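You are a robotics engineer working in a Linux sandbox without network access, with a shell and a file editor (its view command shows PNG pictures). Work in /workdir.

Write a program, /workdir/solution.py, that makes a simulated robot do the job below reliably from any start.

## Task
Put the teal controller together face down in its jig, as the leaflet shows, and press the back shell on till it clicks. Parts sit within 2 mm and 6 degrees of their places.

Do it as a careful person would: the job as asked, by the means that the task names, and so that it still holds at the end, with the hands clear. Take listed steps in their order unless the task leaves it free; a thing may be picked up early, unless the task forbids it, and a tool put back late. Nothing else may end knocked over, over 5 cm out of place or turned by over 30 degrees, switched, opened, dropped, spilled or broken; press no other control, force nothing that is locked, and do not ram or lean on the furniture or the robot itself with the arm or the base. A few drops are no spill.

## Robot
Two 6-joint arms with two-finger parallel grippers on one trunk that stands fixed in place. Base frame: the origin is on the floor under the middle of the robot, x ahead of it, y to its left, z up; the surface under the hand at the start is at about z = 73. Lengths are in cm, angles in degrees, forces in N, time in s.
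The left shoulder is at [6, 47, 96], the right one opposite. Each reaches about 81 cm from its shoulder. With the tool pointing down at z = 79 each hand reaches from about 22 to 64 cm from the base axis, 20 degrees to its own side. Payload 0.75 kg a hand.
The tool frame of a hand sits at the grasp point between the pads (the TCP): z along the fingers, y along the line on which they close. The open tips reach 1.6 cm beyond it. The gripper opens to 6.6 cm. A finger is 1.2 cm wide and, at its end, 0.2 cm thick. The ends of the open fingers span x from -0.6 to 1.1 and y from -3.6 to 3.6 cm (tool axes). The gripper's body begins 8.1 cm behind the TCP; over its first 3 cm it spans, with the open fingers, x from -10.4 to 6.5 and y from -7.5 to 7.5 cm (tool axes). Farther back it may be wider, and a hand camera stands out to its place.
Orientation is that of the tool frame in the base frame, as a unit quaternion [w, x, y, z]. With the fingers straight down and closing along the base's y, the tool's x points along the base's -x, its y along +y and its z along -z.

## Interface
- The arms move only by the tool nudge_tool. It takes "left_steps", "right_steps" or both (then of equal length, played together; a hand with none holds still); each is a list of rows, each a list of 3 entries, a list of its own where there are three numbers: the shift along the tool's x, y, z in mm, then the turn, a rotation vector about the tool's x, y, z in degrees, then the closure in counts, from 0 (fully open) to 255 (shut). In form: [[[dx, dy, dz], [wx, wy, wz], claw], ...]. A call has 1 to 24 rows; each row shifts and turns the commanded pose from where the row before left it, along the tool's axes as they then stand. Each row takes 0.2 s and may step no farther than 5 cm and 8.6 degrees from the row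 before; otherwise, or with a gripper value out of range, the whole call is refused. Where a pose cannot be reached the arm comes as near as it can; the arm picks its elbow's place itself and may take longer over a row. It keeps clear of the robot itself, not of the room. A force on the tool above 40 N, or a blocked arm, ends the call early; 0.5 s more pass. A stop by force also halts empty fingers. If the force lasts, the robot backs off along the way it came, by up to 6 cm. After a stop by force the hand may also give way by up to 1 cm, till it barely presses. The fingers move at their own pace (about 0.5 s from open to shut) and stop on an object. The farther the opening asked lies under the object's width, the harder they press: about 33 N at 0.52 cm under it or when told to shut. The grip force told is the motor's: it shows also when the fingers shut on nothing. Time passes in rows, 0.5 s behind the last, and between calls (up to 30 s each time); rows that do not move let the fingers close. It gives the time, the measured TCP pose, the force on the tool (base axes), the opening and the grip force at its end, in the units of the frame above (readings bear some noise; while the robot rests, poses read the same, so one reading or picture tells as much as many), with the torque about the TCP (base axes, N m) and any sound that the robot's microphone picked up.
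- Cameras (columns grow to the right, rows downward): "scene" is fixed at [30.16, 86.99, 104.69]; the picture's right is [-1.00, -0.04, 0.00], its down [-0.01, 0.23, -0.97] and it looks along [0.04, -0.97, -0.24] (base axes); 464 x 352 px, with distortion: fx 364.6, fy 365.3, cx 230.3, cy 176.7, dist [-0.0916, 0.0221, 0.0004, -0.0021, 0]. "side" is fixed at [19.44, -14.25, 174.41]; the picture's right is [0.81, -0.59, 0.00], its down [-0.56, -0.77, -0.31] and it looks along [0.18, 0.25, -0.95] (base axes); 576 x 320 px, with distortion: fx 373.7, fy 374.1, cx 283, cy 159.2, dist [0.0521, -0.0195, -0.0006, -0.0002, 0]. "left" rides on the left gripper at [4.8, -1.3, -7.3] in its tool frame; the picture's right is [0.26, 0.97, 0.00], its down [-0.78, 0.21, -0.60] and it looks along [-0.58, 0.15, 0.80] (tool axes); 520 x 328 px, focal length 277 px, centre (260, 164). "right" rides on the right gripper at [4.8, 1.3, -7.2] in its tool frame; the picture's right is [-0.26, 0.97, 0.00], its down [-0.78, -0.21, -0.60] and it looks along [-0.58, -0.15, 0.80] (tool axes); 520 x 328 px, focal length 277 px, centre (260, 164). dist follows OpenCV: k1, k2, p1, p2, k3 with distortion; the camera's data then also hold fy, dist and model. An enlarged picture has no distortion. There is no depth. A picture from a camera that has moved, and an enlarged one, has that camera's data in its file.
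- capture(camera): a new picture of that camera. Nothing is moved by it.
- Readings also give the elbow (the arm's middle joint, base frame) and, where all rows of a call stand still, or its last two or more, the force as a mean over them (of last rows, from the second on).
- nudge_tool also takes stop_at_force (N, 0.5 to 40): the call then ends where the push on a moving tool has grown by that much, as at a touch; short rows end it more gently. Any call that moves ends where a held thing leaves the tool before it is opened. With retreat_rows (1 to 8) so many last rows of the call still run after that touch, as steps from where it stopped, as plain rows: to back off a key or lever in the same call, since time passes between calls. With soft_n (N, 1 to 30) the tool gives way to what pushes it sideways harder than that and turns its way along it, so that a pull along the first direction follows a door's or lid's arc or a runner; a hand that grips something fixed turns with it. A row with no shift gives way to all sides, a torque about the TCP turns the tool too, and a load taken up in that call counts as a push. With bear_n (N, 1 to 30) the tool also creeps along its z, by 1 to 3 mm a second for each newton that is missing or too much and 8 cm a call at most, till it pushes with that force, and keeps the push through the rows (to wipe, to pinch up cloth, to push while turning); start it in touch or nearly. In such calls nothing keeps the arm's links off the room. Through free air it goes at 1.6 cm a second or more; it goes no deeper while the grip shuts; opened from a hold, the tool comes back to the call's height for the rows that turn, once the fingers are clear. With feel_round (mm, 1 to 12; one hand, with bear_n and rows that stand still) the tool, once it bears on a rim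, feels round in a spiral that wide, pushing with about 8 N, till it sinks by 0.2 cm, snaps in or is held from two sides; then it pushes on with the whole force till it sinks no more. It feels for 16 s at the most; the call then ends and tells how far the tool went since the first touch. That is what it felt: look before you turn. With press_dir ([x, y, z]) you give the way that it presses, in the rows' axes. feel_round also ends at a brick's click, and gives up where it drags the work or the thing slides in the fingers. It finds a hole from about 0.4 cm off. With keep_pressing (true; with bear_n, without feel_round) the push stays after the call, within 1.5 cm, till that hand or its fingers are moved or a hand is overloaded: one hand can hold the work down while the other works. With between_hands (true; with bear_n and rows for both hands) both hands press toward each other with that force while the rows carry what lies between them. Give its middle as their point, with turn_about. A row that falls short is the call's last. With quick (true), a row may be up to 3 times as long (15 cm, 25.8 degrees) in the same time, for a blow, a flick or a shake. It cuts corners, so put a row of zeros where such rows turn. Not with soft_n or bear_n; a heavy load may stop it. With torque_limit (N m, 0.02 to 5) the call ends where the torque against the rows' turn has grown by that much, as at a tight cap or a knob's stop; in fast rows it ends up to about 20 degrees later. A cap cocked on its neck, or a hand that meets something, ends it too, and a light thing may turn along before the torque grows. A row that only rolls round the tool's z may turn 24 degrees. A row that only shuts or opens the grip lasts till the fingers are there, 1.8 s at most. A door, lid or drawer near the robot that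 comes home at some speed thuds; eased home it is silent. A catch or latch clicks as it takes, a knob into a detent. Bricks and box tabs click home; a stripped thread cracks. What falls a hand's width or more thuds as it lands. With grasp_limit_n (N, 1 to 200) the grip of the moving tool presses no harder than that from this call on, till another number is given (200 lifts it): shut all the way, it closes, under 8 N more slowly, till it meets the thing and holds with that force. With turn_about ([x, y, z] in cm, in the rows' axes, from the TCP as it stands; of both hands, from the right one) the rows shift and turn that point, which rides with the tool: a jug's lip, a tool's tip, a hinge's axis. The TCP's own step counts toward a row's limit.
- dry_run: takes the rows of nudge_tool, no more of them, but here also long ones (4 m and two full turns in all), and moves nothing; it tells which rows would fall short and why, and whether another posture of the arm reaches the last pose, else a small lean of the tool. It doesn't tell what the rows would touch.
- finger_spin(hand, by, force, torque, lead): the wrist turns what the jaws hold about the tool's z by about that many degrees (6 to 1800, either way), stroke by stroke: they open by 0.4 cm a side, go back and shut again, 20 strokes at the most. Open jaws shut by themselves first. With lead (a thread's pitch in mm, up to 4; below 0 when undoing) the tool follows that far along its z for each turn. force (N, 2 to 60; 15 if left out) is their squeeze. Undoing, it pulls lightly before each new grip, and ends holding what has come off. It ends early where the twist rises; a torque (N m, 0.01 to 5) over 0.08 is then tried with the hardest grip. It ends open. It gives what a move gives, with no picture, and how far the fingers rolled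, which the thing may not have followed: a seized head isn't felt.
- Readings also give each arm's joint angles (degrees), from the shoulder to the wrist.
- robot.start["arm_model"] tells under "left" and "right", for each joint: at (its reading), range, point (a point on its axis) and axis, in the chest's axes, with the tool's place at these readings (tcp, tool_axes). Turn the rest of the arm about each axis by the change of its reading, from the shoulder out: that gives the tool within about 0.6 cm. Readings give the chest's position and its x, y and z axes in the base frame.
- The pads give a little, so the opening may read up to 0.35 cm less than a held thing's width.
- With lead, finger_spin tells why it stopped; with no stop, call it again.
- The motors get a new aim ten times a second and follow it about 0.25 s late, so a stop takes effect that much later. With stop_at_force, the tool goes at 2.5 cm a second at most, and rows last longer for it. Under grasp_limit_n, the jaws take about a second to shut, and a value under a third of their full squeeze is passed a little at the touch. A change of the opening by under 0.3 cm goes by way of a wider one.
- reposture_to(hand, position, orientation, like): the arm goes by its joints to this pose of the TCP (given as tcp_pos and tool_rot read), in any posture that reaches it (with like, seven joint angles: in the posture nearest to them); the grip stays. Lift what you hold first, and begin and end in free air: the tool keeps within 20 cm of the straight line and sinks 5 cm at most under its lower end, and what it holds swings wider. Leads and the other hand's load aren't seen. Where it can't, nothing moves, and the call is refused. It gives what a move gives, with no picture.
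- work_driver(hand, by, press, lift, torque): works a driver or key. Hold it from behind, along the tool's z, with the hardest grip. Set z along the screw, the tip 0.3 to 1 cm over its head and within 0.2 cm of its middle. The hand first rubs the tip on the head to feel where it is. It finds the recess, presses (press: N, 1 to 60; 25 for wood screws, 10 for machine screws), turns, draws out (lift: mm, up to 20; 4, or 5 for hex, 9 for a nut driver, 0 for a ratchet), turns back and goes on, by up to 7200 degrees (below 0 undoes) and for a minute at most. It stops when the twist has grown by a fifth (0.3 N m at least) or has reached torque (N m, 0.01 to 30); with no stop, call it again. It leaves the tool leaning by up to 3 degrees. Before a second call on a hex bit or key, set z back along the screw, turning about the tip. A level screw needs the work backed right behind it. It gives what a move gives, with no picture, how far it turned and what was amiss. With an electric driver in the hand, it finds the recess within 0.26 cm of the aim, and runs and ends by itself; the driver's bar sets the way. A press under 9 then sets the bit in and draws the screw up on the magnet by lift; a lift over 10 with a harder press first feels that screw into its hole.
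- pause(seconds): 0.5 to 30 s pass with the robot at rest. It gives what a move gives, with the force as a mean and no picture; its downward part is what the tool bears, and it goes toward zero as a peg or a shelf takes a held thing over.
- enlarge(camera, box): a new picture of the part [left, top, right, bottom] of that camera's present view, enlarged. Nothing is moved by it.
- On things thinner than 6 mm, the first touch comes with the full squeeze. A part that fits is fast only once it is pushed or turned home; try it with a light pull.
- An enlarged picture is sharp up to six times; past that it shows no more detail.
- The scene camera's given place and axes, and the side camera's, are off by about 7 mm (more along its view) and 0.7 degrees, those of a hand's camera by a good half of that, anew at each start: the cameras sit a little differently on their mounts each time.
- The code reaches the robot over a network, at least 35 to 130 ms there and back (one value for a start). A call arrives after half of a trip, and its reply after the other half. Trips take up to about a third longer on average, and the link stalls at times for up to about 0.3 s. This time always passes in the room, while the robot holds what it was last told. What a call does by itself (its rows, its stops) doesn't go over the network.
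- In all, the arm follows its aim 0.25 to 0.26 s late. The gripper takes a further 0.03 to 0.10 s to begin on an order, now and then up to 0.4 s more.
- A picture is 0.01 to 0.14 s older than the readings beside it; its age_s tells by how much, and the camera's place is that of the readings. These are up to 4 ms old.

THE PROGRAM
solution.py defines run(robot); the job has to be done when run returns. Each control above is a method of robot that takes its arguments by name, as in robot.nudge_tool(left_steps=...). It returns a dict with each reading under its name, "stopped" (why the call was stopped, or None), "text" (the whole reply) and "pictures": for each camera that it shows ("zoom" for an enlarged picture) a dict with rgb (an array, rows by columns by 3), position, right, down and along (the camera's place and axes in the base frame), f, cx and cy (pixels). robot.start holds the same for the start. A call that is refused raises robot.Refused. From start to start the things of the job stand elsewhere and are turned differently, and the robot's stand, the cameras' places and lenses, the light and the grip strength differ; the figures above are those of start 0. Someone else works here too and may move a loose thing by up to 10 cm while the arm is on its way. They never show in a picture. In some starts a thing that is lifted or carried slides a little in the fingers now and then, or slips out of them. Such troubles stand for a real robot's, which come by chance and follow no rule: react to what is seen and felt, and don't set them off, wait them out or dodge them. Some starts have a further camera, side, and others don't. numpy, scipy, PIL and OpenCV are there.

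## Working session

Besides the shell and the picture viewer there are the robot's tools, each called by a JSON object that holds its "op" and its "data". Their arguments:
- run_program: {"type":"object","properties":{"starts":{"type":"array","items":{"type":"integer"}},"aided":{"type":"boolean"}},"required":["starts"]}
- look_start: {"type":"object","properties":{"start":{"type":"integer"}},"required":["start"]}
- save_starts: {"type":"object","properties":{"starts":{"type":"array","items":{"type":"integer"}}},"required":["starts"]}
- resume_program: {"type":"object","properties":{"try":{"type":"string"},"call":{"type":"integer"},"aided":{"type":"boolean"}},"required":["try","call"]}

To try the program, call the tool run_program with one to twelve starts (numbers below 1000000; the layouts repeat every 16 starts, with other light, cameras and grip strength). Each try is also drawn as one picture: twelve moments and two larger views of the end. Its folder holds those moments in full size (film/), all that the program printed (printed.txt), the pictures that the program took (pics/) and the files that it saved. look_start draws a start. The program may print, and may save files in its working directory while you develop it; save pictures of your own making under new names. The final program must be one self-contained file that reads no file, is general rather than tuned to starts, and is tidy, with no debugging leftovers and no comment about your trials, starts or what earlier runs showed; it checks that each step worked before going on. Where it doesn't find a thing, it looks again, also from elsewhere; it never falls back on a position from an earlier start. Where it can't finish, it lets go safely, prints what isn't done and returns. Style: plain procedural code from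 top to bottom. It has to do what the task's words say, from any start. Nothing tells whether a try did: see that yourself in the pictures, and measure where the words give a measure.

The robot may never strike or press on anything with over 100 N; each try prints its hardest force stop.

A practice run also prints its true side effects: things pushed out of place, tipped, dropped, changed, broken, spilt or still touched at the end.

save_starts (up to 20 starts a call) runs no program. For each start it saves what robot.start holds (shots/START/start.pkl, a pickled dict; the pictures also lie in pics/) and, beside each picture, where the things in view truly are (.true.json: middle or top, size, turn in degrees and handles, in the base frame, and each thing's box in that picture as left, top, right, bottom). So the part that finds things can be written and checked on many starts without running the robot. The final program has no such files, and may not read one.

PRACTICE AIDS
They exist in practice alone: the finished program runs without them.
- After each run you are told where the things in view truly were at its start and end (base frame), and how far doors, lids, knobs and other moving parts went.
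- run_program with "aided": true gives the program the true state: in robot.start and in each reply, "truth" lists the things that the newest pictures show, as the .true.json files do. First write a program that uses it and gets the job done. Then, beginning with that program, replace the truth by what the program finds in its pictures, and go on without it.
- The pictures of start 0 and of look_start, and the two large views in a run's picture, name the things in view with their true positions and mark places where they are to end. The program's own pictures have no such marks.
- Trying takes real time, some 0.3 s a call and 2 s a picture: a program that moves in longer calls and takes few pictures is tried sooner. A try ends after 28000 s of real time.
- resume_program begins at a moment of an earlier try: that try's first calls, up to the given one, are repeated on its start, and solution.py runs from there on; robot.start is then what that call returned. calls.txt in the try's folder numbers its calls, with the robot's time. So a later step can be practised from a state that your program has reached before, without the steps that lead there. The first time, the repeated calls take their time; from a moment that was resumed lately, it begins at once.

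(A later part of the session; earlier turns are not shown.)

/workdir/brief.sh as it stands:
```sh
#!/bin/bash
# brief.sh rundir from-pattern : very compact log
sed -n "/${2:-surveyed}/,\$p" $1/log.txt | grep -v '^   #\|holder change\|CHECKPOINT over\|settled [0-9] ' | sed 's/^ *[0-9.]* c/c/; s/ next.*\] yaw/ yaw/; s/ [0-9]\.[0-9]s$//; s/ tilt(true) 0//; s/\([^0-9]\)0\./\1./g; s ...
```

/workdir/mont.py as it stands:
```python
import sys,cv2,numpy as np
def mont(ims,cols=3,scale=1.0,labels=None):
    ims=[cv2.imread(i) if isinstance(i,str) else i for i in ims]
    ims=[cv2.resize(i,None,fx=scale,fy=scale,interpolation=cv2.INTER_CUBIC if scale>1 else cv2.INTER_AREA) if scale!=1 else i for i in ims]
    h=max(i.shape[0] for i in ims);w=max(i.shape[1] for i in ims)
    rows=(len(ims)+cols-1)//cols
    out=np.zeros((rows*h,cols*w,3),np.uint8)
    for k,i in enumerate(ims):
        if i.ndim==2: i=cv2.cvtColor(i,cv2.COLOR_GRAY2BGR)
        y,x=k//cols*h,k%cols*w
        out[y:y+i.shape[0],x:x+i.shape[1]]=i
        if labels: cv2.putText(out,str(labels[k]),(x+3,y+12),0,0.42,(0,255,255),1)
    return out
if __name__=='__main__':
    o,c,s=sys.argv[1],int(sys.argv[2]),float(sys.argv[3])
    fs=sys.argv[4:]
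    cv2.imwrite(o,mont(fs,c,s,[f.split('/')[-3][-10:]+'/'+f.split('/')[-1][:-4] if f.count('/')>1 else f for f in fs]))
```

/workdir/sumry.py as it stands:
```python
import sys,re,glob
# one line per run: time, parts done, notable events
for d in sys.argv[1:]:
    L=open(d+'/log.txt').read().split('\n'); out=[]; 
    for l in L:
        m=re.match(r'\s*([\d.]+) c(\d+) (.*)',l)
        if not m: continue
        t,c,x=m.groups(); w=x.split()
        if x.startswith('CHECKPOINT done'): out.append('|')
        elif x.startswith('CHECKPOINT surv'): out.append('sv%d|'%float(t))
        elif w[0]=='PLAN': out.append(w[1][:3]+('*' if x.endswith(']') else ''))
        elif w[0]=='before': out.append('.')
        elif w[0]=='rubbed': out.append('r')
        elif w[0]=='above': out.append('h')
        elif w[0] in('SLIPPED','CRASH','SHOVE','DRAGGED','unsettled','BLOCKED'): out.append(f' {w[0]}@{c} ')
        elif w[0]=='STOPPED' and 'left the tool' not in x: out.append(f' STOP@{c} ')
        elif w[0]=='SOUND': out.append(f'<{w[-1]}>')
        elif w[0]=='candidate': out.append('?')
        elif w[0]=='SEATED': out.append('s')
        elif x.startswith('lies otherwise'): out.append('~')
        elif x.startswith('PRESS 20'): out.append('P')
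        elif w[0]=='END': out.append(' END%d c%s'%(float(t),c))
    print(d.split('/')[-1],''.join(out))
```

```bash
cd /workdir && ./brief.sh runs/032_start56 "done purple" 90 | sed -n '9,38p'; ./brief.sh runs/032_start69 "done orange" 90 | sed -n '2,42p' | grep -v 'seat change'
```

```text
c261 held change [-.01 -.01 . -.64 .6 .53] o 1.26
c262 #56 jig r r2.0 q .93 s .84 p .84 sh .54 yaw -86.2 tilt .8 
c262 jig change [.01 -.02 .04 .5 .32 -.15]
c266 #57 seat change [-.03 -.02 -.01 -.08 -.05 .19] s .78 sh .24
c269 before [.03 .09 .32]
c270 after [-.01 -.03 -.33] [-7.1 -5. 3.4]
c271 further [.16 .15 -.33] [-9.5 -8.5 5.7]
c272 further [.18 .2 -.32] [1.7 1.5 -2.6]
c274 #58 seat change [-.07 .05 -.04 -.53 -.6 -.43] s .72 sh .25
c280 before [.07 .04 .22]
c281 after [.01 .05 -.14] [-3.1 -3.2 6.1]
c282 further [.02 .06 -.34] [-3.4 -3.8 5.8]
c283 further [.02 .07 -.35] [-4.6 -3.4 6.6]
c285 #59 seat change [.03 -.02 .01 -.15 -.22 .56] s .78 sh .24
c286 before [.09 .18 .25]
c287 after [.03 .06 -.34] [-.2 -1. 2.8]
c288 further [.03 .09 -.35] [.5 -.1 5.2]
c289 further [.04 .1 -.37] [-3. -2.8 6.3]
c291 #60 seat change [.03 .01 .01 .09 .08 .36] s .82 sh .25
c296 before [-.02 -.1 .26]
c297 after [-.14 -.12 .08] [1.5 .6 2.]
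c298 rubbed [-.08 -.09 -.11] [-8.2 -6.4 2.4]
c299 further [.08 .01 -.35] [-8.6 -6.3 2.9]
c300 further [.12 .03 -.36] [1.7 2.5 3.9]
c302 #61 seat change [-.01 .02 -.04 -.44 -.01 -.07] s .79 sh .25
c308 before [-.05 .03 .22]
c309 after [-.03 .01 .23] [-2.2 -2. 3.]
c310 rubbed [-.06 -.08 -.05] [-6.1 -4.1 1.3]
c312 #62 seat change [-. -.02 -.01 . .06 .38] s .80 sh .25
c315 before [.17 .07 .41]
c230 PLAN white .9 right lean 20 1.4
c235 #54 white r r1.5 q .96 s .87 p 1.00 sh 1.00 yaw .0 z -.02
c238 #55 white r r.6 q .94 s .85 p 1.00 sh 1.00 yaw -.0 z -.03
c245 shut 1.24 23.3 grip error [-.12 . .05 -.01 -.08 3.17]
c247 #56 white r r.3 q .70 s .70 p -.46 sh .53 yaw -86.5 tilt 9.0 
c247 held change [.01 -.03 -.04 .19 -.12 -.35] o 1.24
c252 #57 white r r.3 q .71 s .70 p .05 sh .55 yaw -167.4 tilt .2 
c252 held change [.01 -.01 .07 .78 .06 -2.91] o 1.24
c253 #58 jig r r2.0 q .92 s .83 p .95 sh .63 yaw -90.1 tilt .3 
c253 jig change [-.03 .07 .09 -.24 -.02 -.26]
c262 before [.05 .08 .35]
c263 after [.05 .09 .03] [-1.2 -1.5 3.7]
c264 rubbed [.06 .12 -.] [-2.6 -2.3 5.6]
c272 before [.11 .04 .3]
c273 after [.01 -.01 -.03] [-6.2 -8.1 4.6]
c274 rubbed [-.11 .09 -.38] [3.1 3.6 4.9]
c275 further [-.08 .13 -.39] [-7. -7.4 4.5]
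c276 further [-.08 .14 -.39] [-2. -1.8 5.1]
c281 before [.15 .12 .31]
c282 after [.13 .06 .07] [-2.9 -2.8 3.9]
c283 rubbed [.12 .09 .03] [-4. -4.5 6.5]
c292 before [.02 .02 .32]
c293 after [-.04 -.01 .1] [-6.3 -7. 6.9]
c294 rubbed [-.11 .04 -.28] [3.4 4.1 2.3]
c295 further [-.03 .12 -.3] [-8.9 -9.8 4.1]
c296 further [-.03 .17 -.33] [-3.4 -3. 5.5]
c304 before [.05 .19 .44]
c305 after [.04 .16 .07] [-5.3 -6.5 8.4]
c306 rubbed [-.08 .06 -.35] [2.3 2.8 8.]
c307 further [-.07 .12 -.36] [-6.5 -6.8 9.]
c308 further [-.05 .15 -.37] [-5.3 -4.7 10.6]
c313 before [.09 -.04 .27]
c314 after [.12 -.13 .09] [-.9 -1.4 5.6]
c315 rubbed [.1 . .04] [-3.9 -5.4 6.4]
c318 STOP [40.97 -2.03 73.6]
```

```bash
cd /workdir && for s in 59 60; do grep -v '^   #' runs/032_start$s/log.txt | grep -B7 -A5 BLOCKED | sed 's/^ *[0-9.]* c/c/; s/ next.*\] yaw/ yaw/; s/\([^0-9]\)0\./\1./g' | tr -s ' ' | cut -c1-130; done
```

```text
c518 SEATED battery [ .2 -.04 . .55 -.96 1.12] .03 [76.1, 77.0] 0
c518 CHECKPOINT done battery
c518 PLAN motor .2 right lean 10 1.4 None
c521 see#116 motor r r1.5 q .94 seen .85 paint 1.00 share 1.00 yaw -.3 tilt(true) 0 z -.02 .2s
c523 settled 2 [ .26 -.88 .27 -.19 -.52 -.13]
c524 see#117 motor r r.6 q .84 seen .75 paint 1.00 share 1.00 yaw 1.0 tilt(true) 0 z -.25 .2s
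c525 see#118 motor r r.6 q .77 seen .68 paint 1.00 share 1.00 yaw .2 tilt(true) 0 z -.33 1.0s
c532 BLOCKED [-.07 1.65 -.48 -.19 -.68 .48] [ .68 -.35 -3.06 -.11 .21 -.09]
c533 PLAN motor .3 right lean 15 1.4 None
c535 see#119 motor r r1.5 q .88 seen .79 paint 1.00 share .96 yaw .4 tilt(true) 0 z -.23 .2s
c537 settled 2 [-.42 .08 -.1 -.12 -.22 -.02]
c538 see#120 motor r r.6 q .83 seen .74 paint 1.00 share 1.00 yaw 1.1 tilt(true) 0 z -.24 .2s
c539 see#121 motor r r.6 q .87 seen .78 paint 1.00 share .85 yaw -.7 tilt(true) 0 z .09 1.1s
c180 SEATED purple [ .04 .02 -. .02 -.23 .55] .01 [74.3, 75.5] 0
c180 CHECKPOINT done purple
c180 PLAN orange .5 left lean 20 1.4 None
c182 see#44 orange l r1.5 q .85 seen .85 paint .03 share 1.00 yaw .0 tilt(true) 0 z .18 .1s
c184 settled 2 [-.09 .26 .12 -.1 . -.15]
c185 see#45 orange l r.6 q .83 seen .82 paint .08 share 1.00 yaw -.0 tilt(true) 0 z .08 .2s
c186 see#46 orange l r.6 q .82 seen .81 paint .25 share 1.00 yaw -.0 tilt(true) 0 z .16 .6s
c200 BLOCKED [ .16 1.56 -1.14 -.04 .84 .36] [ -9.76 -10.05 -36.74 2.31 1. -.49]
c201 PLAN orange 3.6 left lean 40 1.4 None
c203 see#47 orange l r1.5 q .37 seen .33 paint .29 share 1.00 yaw -.0 tilt(true) 0 z .23 .1s
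c204 see#48 orange l r1.5 q .45 seen .47 paint .05 share 1.00 yaw -.0 tilt(true) 0 z -.11 .5s
c208 candidate orange [ 31.65 -19.2 73.6 ]
c209 see#49 orange r r1.5 q .90 seen .81 paint 1.00 share .89 yaw -.0 tilt(true) 0 z -.21 .1s
```

{"op": "run_program", "data": {"starts": [66,67,74,78,79,75], "aided": true}}

```text
start 66: the program ran to its end; ended at 1151 s after 767 calls; force stops 0; side effects: none; picture: runs/042_start66/film.png
truly, at the start (base frame, cm): controller jig middle [56.7, -6.2, 74.5], turned 107.0 degrees; front shell middle [56.6, 15.8, 74.5], turned -176.0 degrees; orange pad button middle [45.8, 22.4, 74.2], turned 78.0 degrees; white pad button middle [51.3, 7.6, 74.2], turned 149.0 degrees; purple pad button middle [44.5, 2.7, 74.2], turned -37.0 degrees; yellow pad button middle [30.1, 9.7, 73.6], turned 91.0 degrees; direction key middle [44.8, 14.2, 74.2], turned 93.0 degrees; rubber key sheet middle [40.5, -9.0, 74.7], turned -94.0 degrees; main board middle [57.5, -30.5, 74.8], turned -97.0 degrees; pouch battery middle [50.2, -20.8, 74.0], turned 85.0 degrees; vibration motor middle [53.0, -44.1, 74.1], turned -168.0 degrees; back shell middle [35.6, -27.7, 74.5], turned 95.0 degrees; project mat middle [48.0, -11.0, 73.7], turned -90.0 degrees
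truly, at the end (base frame, cm): controller jig middle [53.1, -7.8, 74.5], turned 92.0 degrees; front shell middle [53.2, -7.8, 75.6], turned -87.0 degrees; orange pad button middle [53.0, -2.5, 74.9], turned 83.0 degrees; white pad button middle [54.2, -3.7, 74.9], turned 91.0 degrees; purple pad button middle [53.0, -5.0, 74.9], turned -57.0 degrees; yellow pad button middle [51.8, -3.9, 74.9], turned -44.0 degrees; direction key middle [53.4, -11.7, 74.9], turned 93.0 degrees; rubber key sheet middle [53.1, -7.7, 75.8], turned -87.0 degrees; main board middle [53.1, -7.7, 76.3], turned -88.0 degrees; pouch battery middle [53.0, -3.7, 76.6], turned -88.0 degrees; vibration motor middle [53.3, -11.9, 76.7], turned -88.0 degrees; back shell middle [51.9, -7.7, 76.7], turned -91.0 degrees; project mat middle [48.0, -11.0, 73.7], turned -90.0 degrees
Not done: not fitted: back

start 67: the program ran to its end; ended at 415 s after 239 calls; force stops 5, the hardest at 50 N; side effects: none; picture: runs/042_start67/film.png
truly, at the start (base frame, cm): controller jig middle [52.0, -6.0, 74.5], turned -90.0 degrees; front shell middle [57.5, 13.0, 74.5], turned -84.0 degrees; orange pad button middle [35.8, 22.0, 74.2], turned 168.0 degrees; white pad button middle [50.4, 19.7, 74.2], turned -149.0 degrees; purple pad button middle [38.1, 28.6, 74.2], turned 75.0 degrees; yellow pad button middle [36.3, 6.2, 74.2], turned 23.0 degrees; direction key middle [31.6, -8.5, 74.1], turned -84.0 degrees; rubber key sheet middle [40.5, -4.0, 74.7], turned -94.0 degrees; main board middle [57.5, -25.5, 74.8], turned -97.0 degrees; pouch battery middle [60.1, -6.5, 74.0], turned -31.0 degrees; vibration motor middle [36.3, -14.4, 74.1], turned -36.0 degrees; back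 shell middle [49.6, -32.1, 74.5], turned -91.0 degrees; project mat middle [48.0, -6.0, 73.7], turned -90.0 degrees
truly, at the end (base frame, cm): controller jig middle [52.0, -6.0, 74.5], turned -90.0 degrees; front shell middle [52.0, -6.0, 75.6], turned -90.0 degrees; orange pad button middle [35.8, 22.0, 74.2], turned 168.0 degrees; white pad button middle [50.4, 19.7, 74.2], turned -149.0 degrees; purple pad button middle [38.1, 28.6, 74.2], turned 75.0 degrees; yellow pad button middle [36.3, 6.2, 74.2], turned 23.0 degrees; direction key middle [19.6, -8.5, 5.2], turned -21.0 degrees; rubber key sheet middle [40.5, -4.0, 74.7], turned -94.0 degrees; main board middle [57.5, -25.5, 74.8], turned -97.0 degrees; pouch battery middle [60.1, -6.5, 74.0], turned -31.0 degrees; vibration motor middle [36.3, -14.4, 74.1], turned -36.0 degrees; back shell middle [49.6, -32.1, 74.5], turned -92.0 degrees
Not done: not fitted: key, purple, orange, white, yellow, sheet, board, battery, motor, back

start 74: the program ran to its end; ended at 992 s after 654 calls; force stops 0; side effects: none; picture: runs/042_start74/film.png
truly, at the start (base frame, cm): controller jig middle [54.8, -7.6, 74.5], turned -80.0 degrees; front shell middle [58.7, 10.7, 74.5], turned -102.0 degrees; orange pad button middle [45.8, -23.0, 74.2], turned 25.0 degrees; white pad button middle [32.3, -0.4, 74.2], turned -69.0 degrees; purple pad button middle [36.1, 19.2, 74.2], turned 28.0 degrees; yellow pad button middle [30.1, -4.1, 73.6], turned -104.0 degrees; direction key middle [46.1, 18.3, 74.2], turned -17.0 degrees; rubber key sheet middle [40.5, -4.0, 74.7], turned -94.0 degrees; main board middle [57.5, -25.5, 74.8], turned -97.0 degrees; pouch battery middle [36.1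, 5.7, 74.0], turned 148.0 degrees; vibration motor middle [50.1, -36.9, 74.1], turned -61.0 degrees; back shell middle [39.7, -34.6, 74.5], turned 88.0 degrees; project mat middle [48.0, -6.0, 73.7], turned -90.0 degrees
truly, at the end (base frame, cm): controller jig middle [52.0, -9.2, 74.5], turned -90.0 degrees; front shell middle [52.0, -9.2, 75.6], turned -90.0 degrees; orange pad button middle [52.0, -4.0, 74.9], turned 32.0 degrees; white pad button middle [53.3, -5.2, 74.9], turned -164.0 degrees; purple pad button middle [52.0, -6.4, 74.9], turned 94.0 degrees; yellow pad button middle [50.8, -5.1, 75.7], turned -167.0 degrees; direction key middle [52.0, -13.2, 74.9], turned 0.0 degrees; rubber key sheet middle [40.5, -4.0, 74.7], turned -94.0 degrees; main board middle [57.5, -25.5, 74.8], turned -97.0 degrees; pouch battery middle [36.1, 5.7, 74.0], turned 148.0 degrees; vibration motor middle [50.1, -36.9, 74.1], turned -61.0 degrees; back shell middle [39.7, -34.6, 74.5], turned 88.0 degrees
Not done: not fitted: yellow, sheet, board, battery, motor, back

start 78: the program ran to its end; ended at 858 s after 546 calls; force stops 0; side effects: none; picture: runs/042_start78/film.png
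truly, at the start (base frame, cm): controller jig middle [52.0, -1.0, 74.5], turned -90.0 degrees; front shell middle [42.8, 31.0, 74.5], turned -172.0 degrees; orange pad button middle [60.0, 26.0, 74.2], turned 94.0 degrees; white pad button middle [32.7, -3.0, 74.2], turned 24.0 degrees; purple pad button middle [41.0, -8.4, 74.2], turned 117.0 degrees; yellow pad button middle [50.0, 21.0, 74.2], turned -77.0 degrees; direction key middle [32.9, 21.5, 74.2], turned -155.0 degrees; rubber key sheet middle [40.5, 1.0, 74.7], turned -94.0 degrees; main board middle [57.5, -20.5, 74.8], turned -97.0 degrees; pouch battery middle [46.5, -17.0, 74.0], turned 20.0 degrees; vibration motor middle [64.4, -25.1, 74.0], turned -38.0 degrees; back shell middle [54.4, -33.3, 74.5], turned 163.0 degrees; project mat middle [48.0, -1.0, 73.7], turned -90.0 degrees
truly, at the end (base frame, cm): controller jig middle [51.8, -1.2, 74.5], turned -90.0 degrees; front shell middle [51.8, -1.1, 75.6], turned -90.0 degrees; purple pad button middle [51.8, 1.6, 74.9], turned 120.0 degrees; direction key middle [51.8, -5.1, 74.9], turned -90.0 degrees; rubber key sheet middle [51.8, -1.1, 75.8], turned -89.0 degrees; main board middle [51.8, -1.1, 76.3], turned -89.0 degrees; pouch battery middle [51.7, 2.9, 76.6], turned -89.0 degrees; vibration motor middle [51.8, -5.3, 76.7], turned -89.0 degrees; back shell middle [51.8, -1.1, 76.7], turned -89.0 degrees
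The controller is put together and its back shell has clicked home.

start 79: the program ran to its end; ended at 886 s after 592 calls; force stops 0; side effects: none; picture: runs/042_start79/film.png
truly, at the start (base frame, cm): controller jig middle [52.0, -1.0, 74.5], turned -90.0 degrees; front shell middle [57.5, 18.0, 74.5], turned -84.0 degrees; orange pad button middle [38.1, 24.9, 74.2], turned 166.0 degrees; white pad button middle [45.6, 27.1, 74.2], turned 87.0 degrees; purple pad button middle [42.8, 10.1, 74.2], turned 100.0 degrees; yellow pad button middle [51.9, 28.1, 74.2], turned -19.0 degrees; direction key middle [31.3, -1.6, 74.0], turned -29.0 degrees; rubber key sheet middle [40.5, 1.0, 74.7], turned -94.0 degrees; main board middle [57.5, -20.5, 74.8], turned -97.0 degrees; pouch battery middle [40.3, -28.4, 74.0], turned 107.0 degrees; vibration motor middle [38.1, -8.4, 74.1], turned -19.0 degrees; back shell middle [38.5, -17.2, 74.5], turned -161.0 degrees; project mat middle [48.0, -1.0, 73.7], turned -90.0 degrees
truly, at the end (base frame, cm): controller jig middle [52.2, -1.0, 74.5], turned -91.0 degrees; front shell middle [52.1, -1.0, 75.6], turned -91.0 degrees; orange pad button middle [52.2, 4.2, 74.9], turned 4.0 degrees; white pad button middle [53.5, 2.9, 74.9], turned 2.0 degrees; purple pad button middle [52.2, 1.8, 74.9], turned 151.0 degrees; yellow pad button middle [50.9, 3.0, 74.9], turned 58.0 degrees; direction key middle [52.0, -5.1, 74.9], turned 179.0 degrees; rubber key sheet middle [52.2, -1.1, 75.8], turned -92.0 degrees; main board middle [52.1, -1.1, 76.3], turned -91.0 degrees; pouch battery middle [52.1, 2.9, 76.6], turned -91.0 degrees; vibration motor middle [52.0, -5.3, 76.7], turned -91.0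 degrees; back shell middle [52.1, -1.0, 76.7], turned 89.0 degrees
The controller is put together and its back shell has clicked home.

start 75: the program ran to its end; ended at 1337 s after 845 calls; force stops 0; side effects: none; picture: runs/042_start75/film.png
truly, at the start (base frame, cm): controller jig middle [57.0, -6.0, 74.5], turned -90.0 degrees; front shell middle [54.9, 23.4, 74.5], turned 102.0 degrees; orange pad button middle [39.4, 20.6, 74.2], turned -97.0 degrees; white pad button middle [44.3, 24.3, 74.2], turned 74.0 degrees; purple pad button middle [40.7, -6.8, 74.2], turned 171.0 degrees; yellow pad button middle [66.9, -12.8, 74.2], turned 106.0 degrees; direction key middle [45.6, 5.5, 74.2], turned 6.0 degrees; rubber key sheet middle [45.5, -4.0, 74.7], turned -94.0 degrees; main board middle [62.5, -25.5, 74.8], turned -97.0 degrees; pouch battery middle [38.5, -16.8, 74.0], turned -49.0 degrees; vibration motor middle [44.7, -35.4, 74.1], turned 46.0 degrees; back shell middle [44.9, -28.5, 74.5], turned -177.0 degrees; project mat middle [53.0, -6.0, 73.7], turned -90.0 degrees
truly, at the end (base frame, cm): controller jig middle [61.1, -7.0, 74.5], turned -105.0 degrees; front shell middle [61.0, -7.0, 75.6], turned -105.0 degrees; orange pad button middle [39.4, 20.6, 74.2], turned -97.0 degrees; white pad button middle [44.3, 24.3, 74.2], turned 75.0 degrees; purple pad button middle [39.0, -8.1, 74.2], turned 82.0 degrees; yellow pad button middle [66.9, -12.8, 74.2], turned 106.0 degrees; direction key middle [60.0, -10.9, 74.9], turned -16.0 degrees; rubber key sheet middle [45.5, -4.0, 74.7], turned -94.0 degrees; main board middle [62.5, -25.5, 74.8], turned -97.0 degrees; pouch battery middle [38.5, -16.8,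 74.0], turned -49.0 degrees; vibration motor middle [44.7, -35.4, 74.1], turned 46.0 degrees; back shell middle [44.9, -28.5, 74.5], turned -177.0 degrees
Not done: not fitted: purple, orange, white, yellow, sheet, board, battery, motor, back
```

```bash
cd /workdir; python3 sumry.py runs/042_*
```

```text
042_start66 sv173| DRAGGED@89 fro*fro?fro.s|key*key..s|pur.s|ora*ora.rs|whi*whi.s|yel~yel*yel.s|she.s|boa.s|bat.r.rs|mot.s|bachssbac BLOCKED@661  BLOCKED@673  BLOCKED@689  BLOCKED@709  unsettled@733 hsbacbac~bac~bac SHOVE@766  END1150 c767
042_start67 sv192|fro*fro.s|key BLOCKED@144 key~key<thud> STOP@157 key BLOCKED@173 key BLOCKED@187 key STOP@200 key~key BLOCKED@214 key STOP@220 key STOP@225 key STOP@234 key~key SHOVE@238  END415 c239
042_start74 sv171| DRAGGED@85 fro SHOVE@85 ?fro*fro.s|key*key.s|pur*pur......rpur.s|ora.s|whi...s|yel~yel*yel....r.........ssyel SHOVE@652  END992 c654
042_start75 sv180| DRAGGED@88 fro*fro.s|key.s|pur*pur*pur*pur*pur*pur*pur*pur*pur*pur*pur*pur*pur*pur*pur*pur*pur*pur*pur*pur*pur*pur*pur*pur*pur*pur*pur*pur*pur*pur* END1337 c845
042_start78 sv162|fro.s|key*key..s|pur.s|ora.s|whi.rs|yel.rs|she.s|boa.s|bat*bat.s|mot*~mot SHOVE@434 ?mot*mot.rs|bach<snap><pop>s|<snap>P END857 c546
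042_start79 sv188|fro.s|key~key.s|pur.s|ora.r.....s|whi.r.s|yel.s|she.s|boa.s|bat*bat.s|mot.r.r....s|bac*bach<snap>s|P END885 c592
```

```bash
cd /workdir; ls exp.py 2>/dev/null; ./brief.sh runs/042_start67 "done front" 130 | head -40
```

```text
c131 CHECKPOINT done front
c131 PLAN key .4 right lean -10 2.9
c133 #26 key r r1.5 q .84 s .75 p 1.00 sh 1.00 yaw 38.5 tilt(true) 28 z .16
c136 #27 key r r.6 q .81 s .72 p 1.00 sh 1.00 yaw -43.8 tilt(true) 28 z -.46
c137 #28 key r r.6 q .84 s .78 p 1.00 sh 1.00 yaw 27.7 tilt(true) 28 z -.50
c144 BLOCKED [.04 1.73 1.19 1.67 .32 -1.55] [-1.17 -8.32 -16.11 -.58 .87 .15]
c145 PLAN key .4 right lean -10 2.9
c147 #29 key r r1.5 q .82 s .73 p 1.00 sh 1.00 yaw 7.5 tilt(true) 27 z -.61
c148 #30 key r r1.5 q .79 s .70 p 1.00 sh .95 yaw 44.3 tilt(true) 27 z -.75
c148 lies otherwise [-.47 -.03 .42 -1.27 23.03 -.03]
c148 PLAN key .4 right lean -10 2.9
c150 #31 key r r1.5 q .81 s .72 p 1.00 sh 1.00 yaw -24.8 tilt(true) 27 z -.86
c151 #32 key r r1.5 q .83 s .74 p 1.00 sh 1.00 yaw -5.2 tilt(true) 27 z -.91
c153 SOUND heard: thud
c154 #33 key r r.6 q .74 s .65 p 1.00 sh .93 yaw -19.4 z 67.35
c155 #34 key r r.6 q .76 s .67 p 1.00 sh .96 yaw -11.1 z 67.23
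c157 STOPPED stopped in row 2 (right hand): the force on the tool passed its limit at 41 N (the readings are from after the stop);
c158 PLAN key .4 right lean -10 2.9
c160 #35 key r r1.5 q .75 s .66 p .63 sh 1.00 yaw -8.7 z 67.18
c161 #36 key r r1.5 q .72 s .65 p .50 sh 1.00 yaw -18.0 z 67.43
c173 BLOCKED [-1.58 1.43 -.19 -.42 -.78 -.82] [.51 -1.97 -.66 -.51 .25 -.05]
c174 PLAN key .6 right lean -15 2.9
c176 #37 key r r1.5 q .76 s .67 p .77 sh 1.00 yaw -18.8 z 67.58
c177 #38 key r r1.5 q .74 s .65 p .71 sh 1.00 yaw 21.4 z 67.60
c180 #39 key r r.6 q .75 s .66 p 1.00 sh 1.00 yaw -29.4 z 67.52
c181 #40 key r r.6 q .74 s .65 p .99 sh .97 yaw -21.3 z 67.37
c187 BLOCKED [-.71 1.68 .8 .22 -.89 -.19] [-.57 -5.2 -14.05 -.28 .2 -.11]
c188 PLAN key .6 right lean -15 2.9
c190 #41 key r r1.5 q .74 s .66 p .58 sh 1.00 yaw -42.6 z 67.12
c191 #42 key r r1.5 q .76 s .67 p .59 sh 1.00 yaw -31.6 z 67.23
c198 #43 key r r.6 q .76 s .67 p 1.00 sh 1.00 yaw -13.7 z 67.27
c199 #44 key r r.6 q .73 s .64 p .83 sh .94 yaw -30.9 z 67.23
c200 STOPPED stopped in row 2 (right hand): the force on the tool passed its limit at 50 N (the readings are from after the stop);
c200 DEVIATE right aim [62.89 46.58 85.59 -19.26 48.22 91.16] q [62.77 42.71 87.4 -19.23 49.72 89.92] []
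c201 PLAN key .6 right lean -15 2.9
c203 #45 key r r1.5 q .73 s .66 p .43 sh .98 yaw 21.4 z 66.95
c204 #46 key r r1.5 q .76 s .67 p .69 sh .96 yaw 28.6 z 67.06
c204 lies otherwise [-.59 1.88 .33 . . .]
c204 PLAN key .6 right lean -15 2.9
c206 #47 key r r1.5 q .74 s .67 p .49 sh 1.00 yaw -13.8 z 67.19
```

```bash
cd /workdir && ./brief.sh runs/042_start75 "surveyed" 130 | grep 'JIG\|DRAG\|jig\|PLAN\|STOP\|put down' | head -34
```

```text
c72 JIG GAIN 26.72008846576718 [2.04 -2.97 . . . -18.] 7.659125047336569
c76 #13 jig r r1.5 q .89 s .80 p 1.00 sh .59 yaw -.6 z .03
c79 #14 jig r r.6 q .78 s .81 p .38 sh .37 yaw -.5 z .02
c88 #15 jig r r3.0 q .91 s .82 p .89 sh .88 yaw -.9 z .01
c88 DRAGGED [-.7 -.2 .01 .25 .21 2.87]
c88 JIG GAIN .7905288944426427 [.71 .16 . . . -2.87] 5.576617915337246
c88 PLAN front 9.8 left lean 15 5.8 [43.55 13.77]
c102 STOP [43.55 13.77 73.6]
c109 put down at [43.43 13.96 73.59]
c111 JIG GAIN .7905288944426427 [.71 .16 . . . -2.87] 5.576617915337246
c111 PLAN front 6.5 right lean 40 5.8
c126 #24 jig r r2.0 q .27 s .25 p .13 sh .45 yaw -102.0 tilt 2.4 
c128 #25 jig r r12.0 q .50 s .51 p .71 sh .35 yaw -95.1 tilt .4 
c130 #26 jig r r12.0 q .84 s .80 p 1.00 sh .40 yaw -106.3 tilt .5 
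c130 jig change [-.2 .07 -.03 .19 -.12 -.38]
c133 #28 jig r r2.0 q .76 s .79 p 1.00 sh .33 yaw -106.3 tilt .6 
c133 jig change [-.05 -.06 . .09 .14 -.01]
c151 PLAN key 3.9 right lean -25 2.9
c164 #37 jig r r2.0 q .89 s .80 p 1.00 sh .59 yaw -106.3 tilt .6 
c164 jig change [-.02 -.02 .02 .28 .13 -.09]
c178 PLAN purple 29.0 right lean 10 1.4 [40.17 -8.17]
c190 STOP [40.17 -8.17 73.6]
c196 put down at [39.99 -8.39 73.51]
c198 PLAN purple 29.1 right lean 15 1.4 [40.17 -8.17]
c212 STOP [40.17 -8.17 73.6]
c220 put down at [40.11 -8.34 73.5]
c222 PLAN purple 29.2 right lean 5 1.4 [40.17 -8.17]
c234 STOP [40.17 -8.17 73.6]
c240 put down at [39.99 -8.24 73.5]
c242 PLAN purple 29.5 right lean 20 1.4 [40.17 -8.17]
c257 STOP [39.17 -8.16 73.6]
c263 put down at [39.05 -8.29 73.54]
c265 PLAN purple 29.8 right lean -0 1.4 [39.17 -8.16]
c276 STOP [39.17 -8.16 73.6]
```

```bash
cd /workdir && python3 mont.py /tmp/m.png 3 0.75 runs/042_start67/o/0{26,27,28,29,30,31,32,33,35}.jpg; grep 'see#2[6-9]\|see#3[0-3]' runs/042_start67/log.txt | sed 's/.*next [0-9.]* //' | cut -c1-120; grep 'found key' runs/042_start67/log.txt
```

```text
[31.8  -8.55 72.96] yaw -135.5 tilt 3.7 err [ 0.18 -0.02] yaw 38.5 tilt(true) 28 z 0.16 0.4s
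[32.68 -9.1  72.34] yaw -37.8 tilt 1.3 err [ 1.07 -0.61] yaw -43.8 tilt(true) 28 z -0.46 0.4s
[32.33 -9.12 72.3 ] yaw -146.3 tilt 23.1 err [ 0.56 -0.45] yaw 27.7 tilt(true) 28 z -0.50 1.4s
[33.3  -9.62 72.19] yaw -75.5 tilt 26.2 err [ 1.49 -1.16] yaw 7.5 tilt(true) 27 z -0.61 0.8s
[32.05 -8.87 72.05] yaw 51.3 tilt 1.2 err [ 0.46 -0.57] yaw 44.3 tilt(true) 27 z -0.75 1.6s
[32.66 -8.49 71.94] yaw -17.8 tilt 0.7 err [ 1.06 -0.18] yaw -24.8 tilt(true) 27 z -0.86 0.4s
[32.78 -8.41 71.89] yaw 1.8 tilt 3.9 err [ 1.18 -0.07] yaw -5.2 tilt(true) 27 z -0.91 1.2s
[32.47 -7.67 71.95] yaw 49.6 tilt 1.4 err [12.88  0.83] yaw -19.4 tilt(true) 0 z 67.35 0.4s
 192.8 c74 found key [31.8 -8.4 73.6] -75 err [0.2 0.1] yaw 9.0 tilt(true) 28 z 0.80
```

View /tmp/m.png

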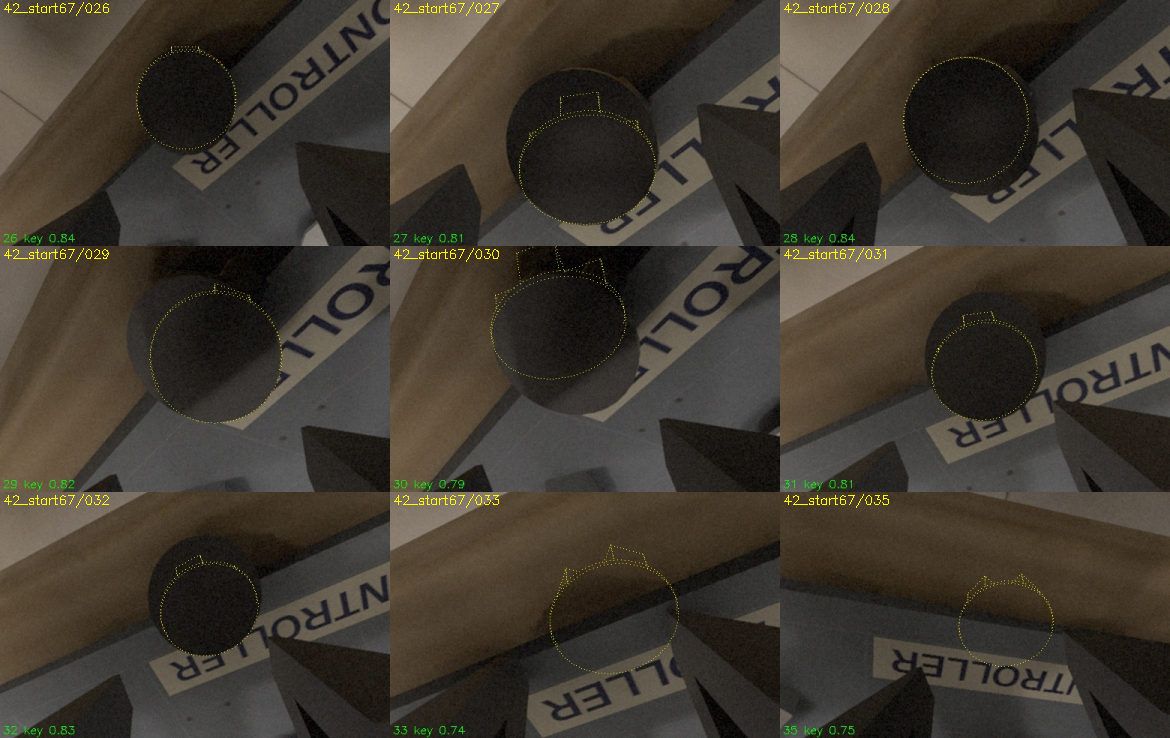

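```bash
cd /workdir && ./brief.sh runs/042_start74 "done white" 110 | grep -v 'seat change\|#.* jig\|jig change' | cut -c1-100
```

```text
c448 CHECKPOINT done white
c448 PLAN yellow .3 right lean 20 1.4
c452 #90 yellow r r1.5 q .64 s .55 p .84 sh 1.00 yaw .0 tilt(true) 81 z -.56
c453 #91 yellow r r1.5 q .87 s .81 p .61 sh 1.00 yaw .0 tilt(true) 81 z .37
c453 lies otherwise [-.21 -1.6 2.19 -73.07 -20.04 -27.15]
c453 PLAN yellow 6.4 right lean 80 1.4 [37.07 -14.5]
c455 #92 yellow r r1.5 q .84 s .76 p .58 sh 1.00 yaw .0 tilt(true) 81 z .37
c458 #93 yellow r r.6 q .81 s .73 p .53 sh 1.00 yaw .0 tilt(true) 81 z .46
c459 #94 yellow r r.6 q .80 s .75 p .54 sh 1.00 yaw -.0 tilt(true) 81 z .46
c466 shut 1.25 24.0 grip error [-.02 . .03 -.18 .12 -4.66]
c468 #95 yellow r r.3 q .91 s .82 p .78 sh .64 yaw -14.0 tilt 78.4 
c468 held change [.07 -.12 -.09 -4.44 .41 2.] o 1.25
c469 STOP [37.07 -14.5 74.3]
c472 #96 yellow r r.3 q .91 s .82 p .91 sh .65 yaw 176.4 tilt 89.9 
c472 held change [-. . . .23 .26 1.71] o 1.25
c476 put down at [36.62 -14.85 74.08]
c478 PLAN yellow 2.3 right lean 40 1.4
c480 #97 yellow r r1.5 q .89 s .80 p 1.00 sh 1.00 yaw .0 tilt(true) 81 z .56
c483 #98 yellow r r.6 q .80 s .71 p 1.00 sh 1.00 yaw -.0 tilt(true) 81 z .44
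c484 #99 yellow r r.6 q .73 s .67 p 1.00 sh 1.00 yaw .0 tilt(true) 81 z .44
c494 shut 1.22 24.8 grip error [-.14 . .18 .26 -1.04 -1.39]
c496 #100 yellow r r.3 q .77 s .68 p .93 sh .55 yaw 94.8 tilt 73.8 
c496 held change [.11 .07 -.07 4.35 -.87 1.91] o 1.22
c499 DEVIATE right aim [52.23 39.73 88.32 -46.97 37.12 -93.6] q [52.49 41.28 87.41 -50.67 36.99 -88.
c501 #101 yellow r r.3 q .77 s .68 p .94 sh .54 yaw 178.0 tilt 2.8 
c501 held change [.04 .04 .03 1.46 -1.86 -1.45] o 1.22
c503 DEVIATE right aim [51.8 46.81 82.92 -58.47 33.2 -82.41] q [51.94 46.59 82.31 -61.36 33.97 -78.7
c504 DEVIATE right aim [51.77 48.68 82.33 -59.32 32.54 -81.21] q [51.94 48.69 81.47 -62.55 33.49 -77
c507 DEVIATE right aim [52.04 49.27 82.32 -59.89 32.45 -80.67] q [51.96 49.22 81.21 -63.29 33.08 -76
c509 DEVIATE right aim [52.11 48.48 82.32 -59.4 32.61 -81.03] q [52.04 49.21 81.02 -62.58 33.41 -77.
c509 before [.07 .14 .36]
c510 after [-.03 .05 -.2] [-3.4 -4.5 6.]
c511 DEVIATE right aim [51.89 50.29 81.89 -60.08 32.31 -80.77] q [52.07 50.07 80.67 -63.38 33.31 -77
c511 further [.1 .16 -.23] [-5.9 -5.4 7.]
c512 further [.16 .21 -.23] [-.6 -.7 4.9]
c513 DEVIATE right aim [52.07 48.05 81.9 -60.96 32.52 -80.15] q [52.09 49.99 80.54 -63.98 33.34 -76.
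c515 DEVIATE right aim [52.3 47.95 81.79 -59.26 33.39 -80.71] q [52.27 49.85 80.53 -62.88 33.92 -76.
c516 DEVIATE right aim [52.5 48.99 80.9 -58.46 34.45 -81.4] q [52.34 49.79 80.16 -61.68 34.76 -77.38
c517 DEVIATE right aim [52.45 48.93 80.8 -58.12 34.37 -81.86] q [52.41 49.78 79.72 -61.68 35.03 -77.
c519 DEVIATE right aim [52.17 48.91 80.89 -57.56 34.14 -82.49] q [52.41 49.79 79.57 -60.3 34.79 -78.
c520 DEVIATE right aim [52.13 48.93 80.89 -57.17 34.44 -82.83] q [52.23 49.79 79.57 -60.21 34.78 -79
c520 before [.07 .11 .29]
c521 DEVIATE right aim [52.18 50.4 80.89 -57.2 34.22 -82.81] q [52.27 50.39 79.45 -60.47 35.03 -79.0
c521 after [.02 -.06 -.22] [-4. -4.7 6.4]
c522 further [.18 .05 -.23] [-2.7 -3.6 4.1]
c523 further [.22 .06 -.24] [-2.4 -3.1 6.1]
c524 DEVIATE right aim [52.25 48.55 80.28 -58.19 34.63 -82.1] q [52.33 50.32 78.94 -60.95 35.28 -78.
c526 DEVIATE right aim [51.98 48.17 81.07 -57.4 34.01 -82.44] q [52.33 49.98 79.67 -61. 34.97 -78.1]
c527 DEVIATE right aim [52.01 49.08 80.4 -57.28 34.46 -82.61] q [52.23 49.97 79.7 -60.89 34.92 -78.2
c528 DEVIATE right aim [51.99 49.07 80.28 -57.13 34.47 -82.79] q [52.22 49.96 79.68 -60.88 34.89 -78
c529 DEVIATE right aim [51.98 49.06 80.19 -57.02 34.47 -82.94] q [52.23 49.91 79.6 -60.69 34.91 -78.
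c530 DEVIATE right aim [51.97 49.01 80.55 -57.7 34.1 -82.41] q [52.22 49.91 79.56 -60.76 34.91 -78.3
c530 before [.13 .04 .27]
c531 DEVIATE right aim [52.08 50.46 80.52 -57.39 34.29 -82.62] q [52.17 50.34 79.48 -60.47 34.76 -78
c531 after [.06 -.04 -.18] [-2.6 -4.4 2.5]
c532 further [.18 .12 -.23] [-5.8 -5.4 5.4]
c533 further [.18 .11 -.24] [-5.8 -5.7 6.3]
c534 DEVIATE right aim [51.97 48.37 79.96 -57.09 33.99 -83.72] q [52.09 50.12 78.89 -60.16 34.71 -80
c536 DEVIATE right aim [52.53 49.21 79.85 -56.14 35.61 -83.39] q [52.59 50.06 78.91 -59.36 36.01 -79
c536 before [-.11 .12 .3]
c537 DEVIATE right aim [52.44 50.64 79.87 -56.08 35.43 -83.88] q [52.62 50.63 78.62 -59.35 36.1 -80.
c537 after [-.14 .09 -.12] [-5.2 -6.8 6.]
c538 rubbed [-.07 .28 -.16] [-4.2 -4.3 4.5]
c539 further [-.05 .29 -.16] [-4.9 -5.1 6.]
c540 further [-.03 .3 -.16] [-4.5 -4.8 6.4]
c543 DEVIATE right aim [51.89 47.96 80.73 -56.38 33.98 -83.65] q [52.2 50.04 78.82 -59.38 34.89 -79.
c544 DEVIATE right aim [52.26 49.01 80.03 -55.61 35.16 -84.25] q [52.17 50. 78.86 -58.71 35.39 -80.7
c547 DEVIATE right aim [52.35 48.97 80.04 -55.52 35.28 -84.] q [52.32 49.99 78.81 -58.59 35.71 -80.1
c547 before [.04 .15 .31]
c548 DEVIATE right aim [52.28 50.45 80.02 -55.56 35.26 -83.86] q [52.35 50.56 78.53 -58.48 35.83 -80
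c548 after [-.02 .09 -.15] [-2.3 -2.9 4.1]
c549 further [-.01 .05 -.24] [-3. -2.7 3.9]
c550 further [.06 .1 -.22] [-3.7 -2.9 2.7]
c551 DEVIATE right aim [52.27 48.33 79.65 -55.74 35.27 -83.55] q [52.31 50.21 78.3 -58.78 35.79 -79.
c553 DEVIATE right aim [51.96 47.66 81.48 -57.22 33.88 -82.78] q [52.3 49.62 79.68 -60.39 34.91 -78.
c555 DEVIATE right aim [51.84 48.69 81.81 -57.92 33.5 -82.18] q [52.28 49.48 79.97 -61.07 34.8 -78.1
c556 before [.13 .05 .38]
c557 after [-. -.09 -.23] [-4.8 -4.7 5.6]
c558 further [.15 .07 -.25] [-5.5 -7.3 6.2]
c559 further [.24 .08 -.23] [-.9 -.2 5.1]
c560 DEVIATE right aim [51.79 48.31 80.89 -57.95 33.4 -82.52] q [52.02 50.16 79.41 -60.87 34.22 -78.
c561 DEVIATE right aim [51.83 46.04 81.59 -55.18 34.43 -85.72] q [51.99 47.96 79.78 -58.51 35.12 -81
c562 DEVIATE right aim [51.8 44.91 81.7 -53.94 34.93 -87.16] q [52. 46.7 79.98 -57.22 35.27 -83.22] 
c562 STOP [44.98 -4.43 73.6]
c569 DEVIATE right aim [50.9 36.52 90.52 -42.51 38.99 -80.43] q [51.17 39.46 89.05 -45.7 38.64 -76.6
c570 DEVIATE right aim [52.5 41.33 91.6 -61.36 33.57 -77.72] q [52.61 42.7 89.91 -64.09 34.2 -74.09]
c571 #109 yellow r r.3 q .81 s .72 p .89 sh .55 yaw -178.6 tilt 1.5 
c571 held change [.01 .01 -. -.08 1.25 2.55] o 1.22
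c579 before [.1 .09 .3]
c580 after [.06 -.05 -.24] [-4.2 -6.3 5.6]
c581 further [.24 -.03 -.21] [-7.7 -7.4 7.7]
c582 further [.31 .01 -.21] [-6.3 -7.4 10.6]
c589 before [.12 .09 .3]
c590 after [-.05 -.14 -.12] [-2.7 -4.4 3.2]
c591 further [.06 -.05 -.28] [-4.3 -6.1 4.7]
c592 further [.09 -.03 -.28] [-4.6 -5.3 5.]
c598 before [.13 .09 .32]
c599 after [.07 -.05 -.24] [-2.8 -4.4 4.4]
c600 further [.22 -.02 -.23] [-7.9 -8.7 6.7]
c601 further [.29 .03 -.26] [-1.4 -.2 4.7]
c605 before [-.09 .08 .24]
c606 after [-.16 -.13 -.14] [-4.2 -5.6 4.6]
c607 further [-.08 .17 -.15] [-7.5 -8.7 6.]
c608 further [-.07 .18 -.16] [-4.5 -4. 7.1]
c612 before [.02 .12 .3]
c613 after [-.11 .14 -.13] [-5.3 -6.5 4.6]
c614 further [-.09 .16 -.16] [-5.9 -6.9 7.9]
c615 further [-.05 .16 -.16] [-5.8 -6.2 7.5]
c622 before [.04 -.05 .27]
c623 after [.03 -.18 -.19] [-3.6 -4.2 4.1]
c624 further [.12 -.02 -.29] [-5.6 -8.5 5.4]
c625 further [.21 -.02 -.26] [-2.5 -2.2 4.7]
c626 DEVIATE right aim [52.15 47.73 78.03 -52.88 37.54 -83.93] q [52.28 51.36 75.98 -55.39 38.09 -81
c628 STOP [45. -6.43 73.6]
c631 DEVIATE right aim [31.74 38.85 89.16 69.16 43.58 73.03] q [31.91 43.1 86.78 67.11 42.99 75.61] 
c632 DEVIATE right aim [29.93 32.18 99.05 72.71 33.75 80.92] q [30.38 36. 96.91 70.37 33.58 83.3] []
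c633 #117 yellow r r.3 q .63 s .54 p 1.00 sh .60 yaw -109.0 tilt .2 
c633 held change [-.12 -.1 -.49 -.31 .17 -2.95] o 1.25
c637 DEVIATE right aim [31.3 45.86 79.86 63.81 36.61 89.28] q [31.25 49. 77.48 60.58 37.17 92.9] []
c642 before [.1 .08 .38]
c643 after [-.07 -.04 -.49] [-2.2 -.4 2.4]
c644 s at [-.08 -.05 -.49]
c644 down [-.08 -.05 -.49] [-2.2 -.4 2.4]
c646 DEVIATE right aim [30.51 43.77 79.48 60.91 39.55 92.63] q [30.7 48.36 76.81 58.59 39.33 95.02] 
c648 #121 under [.09 -.08 -.15 .18 1.03 .69] s .79 sh .86
c649 #122 yellow r r.4 q .71 s .62 p 1.00 sh .53 yaw .0 tilt(true) 44 z -.51
c649 SEATED yellow [.14 .03 . 1.12 -.84 -1.01] -.17 [74.6, 76.7] 44
c650 DEVIATE right aim [49.31 34.96 77.48 -11.31 46.17 113.29] q [49.29 39.78 74.32 -11.11 48.22 113
c651 #123 under [. .02 .13 .12 -.08 .28] s .81 sh .99
c652 #124 yellow r r.4 q .66 s .57 p .96 sh .71 yaw -.0 tilt(true) 44 z -.28
c652 SEATED yellow [.07 -.09 -. .62 -.21 .36] -.05 [74.6, 76.7] 44
c652 PLAN yellow inf left lean -50 1.4
c652 SHOVE yellow inf
c654 END
```

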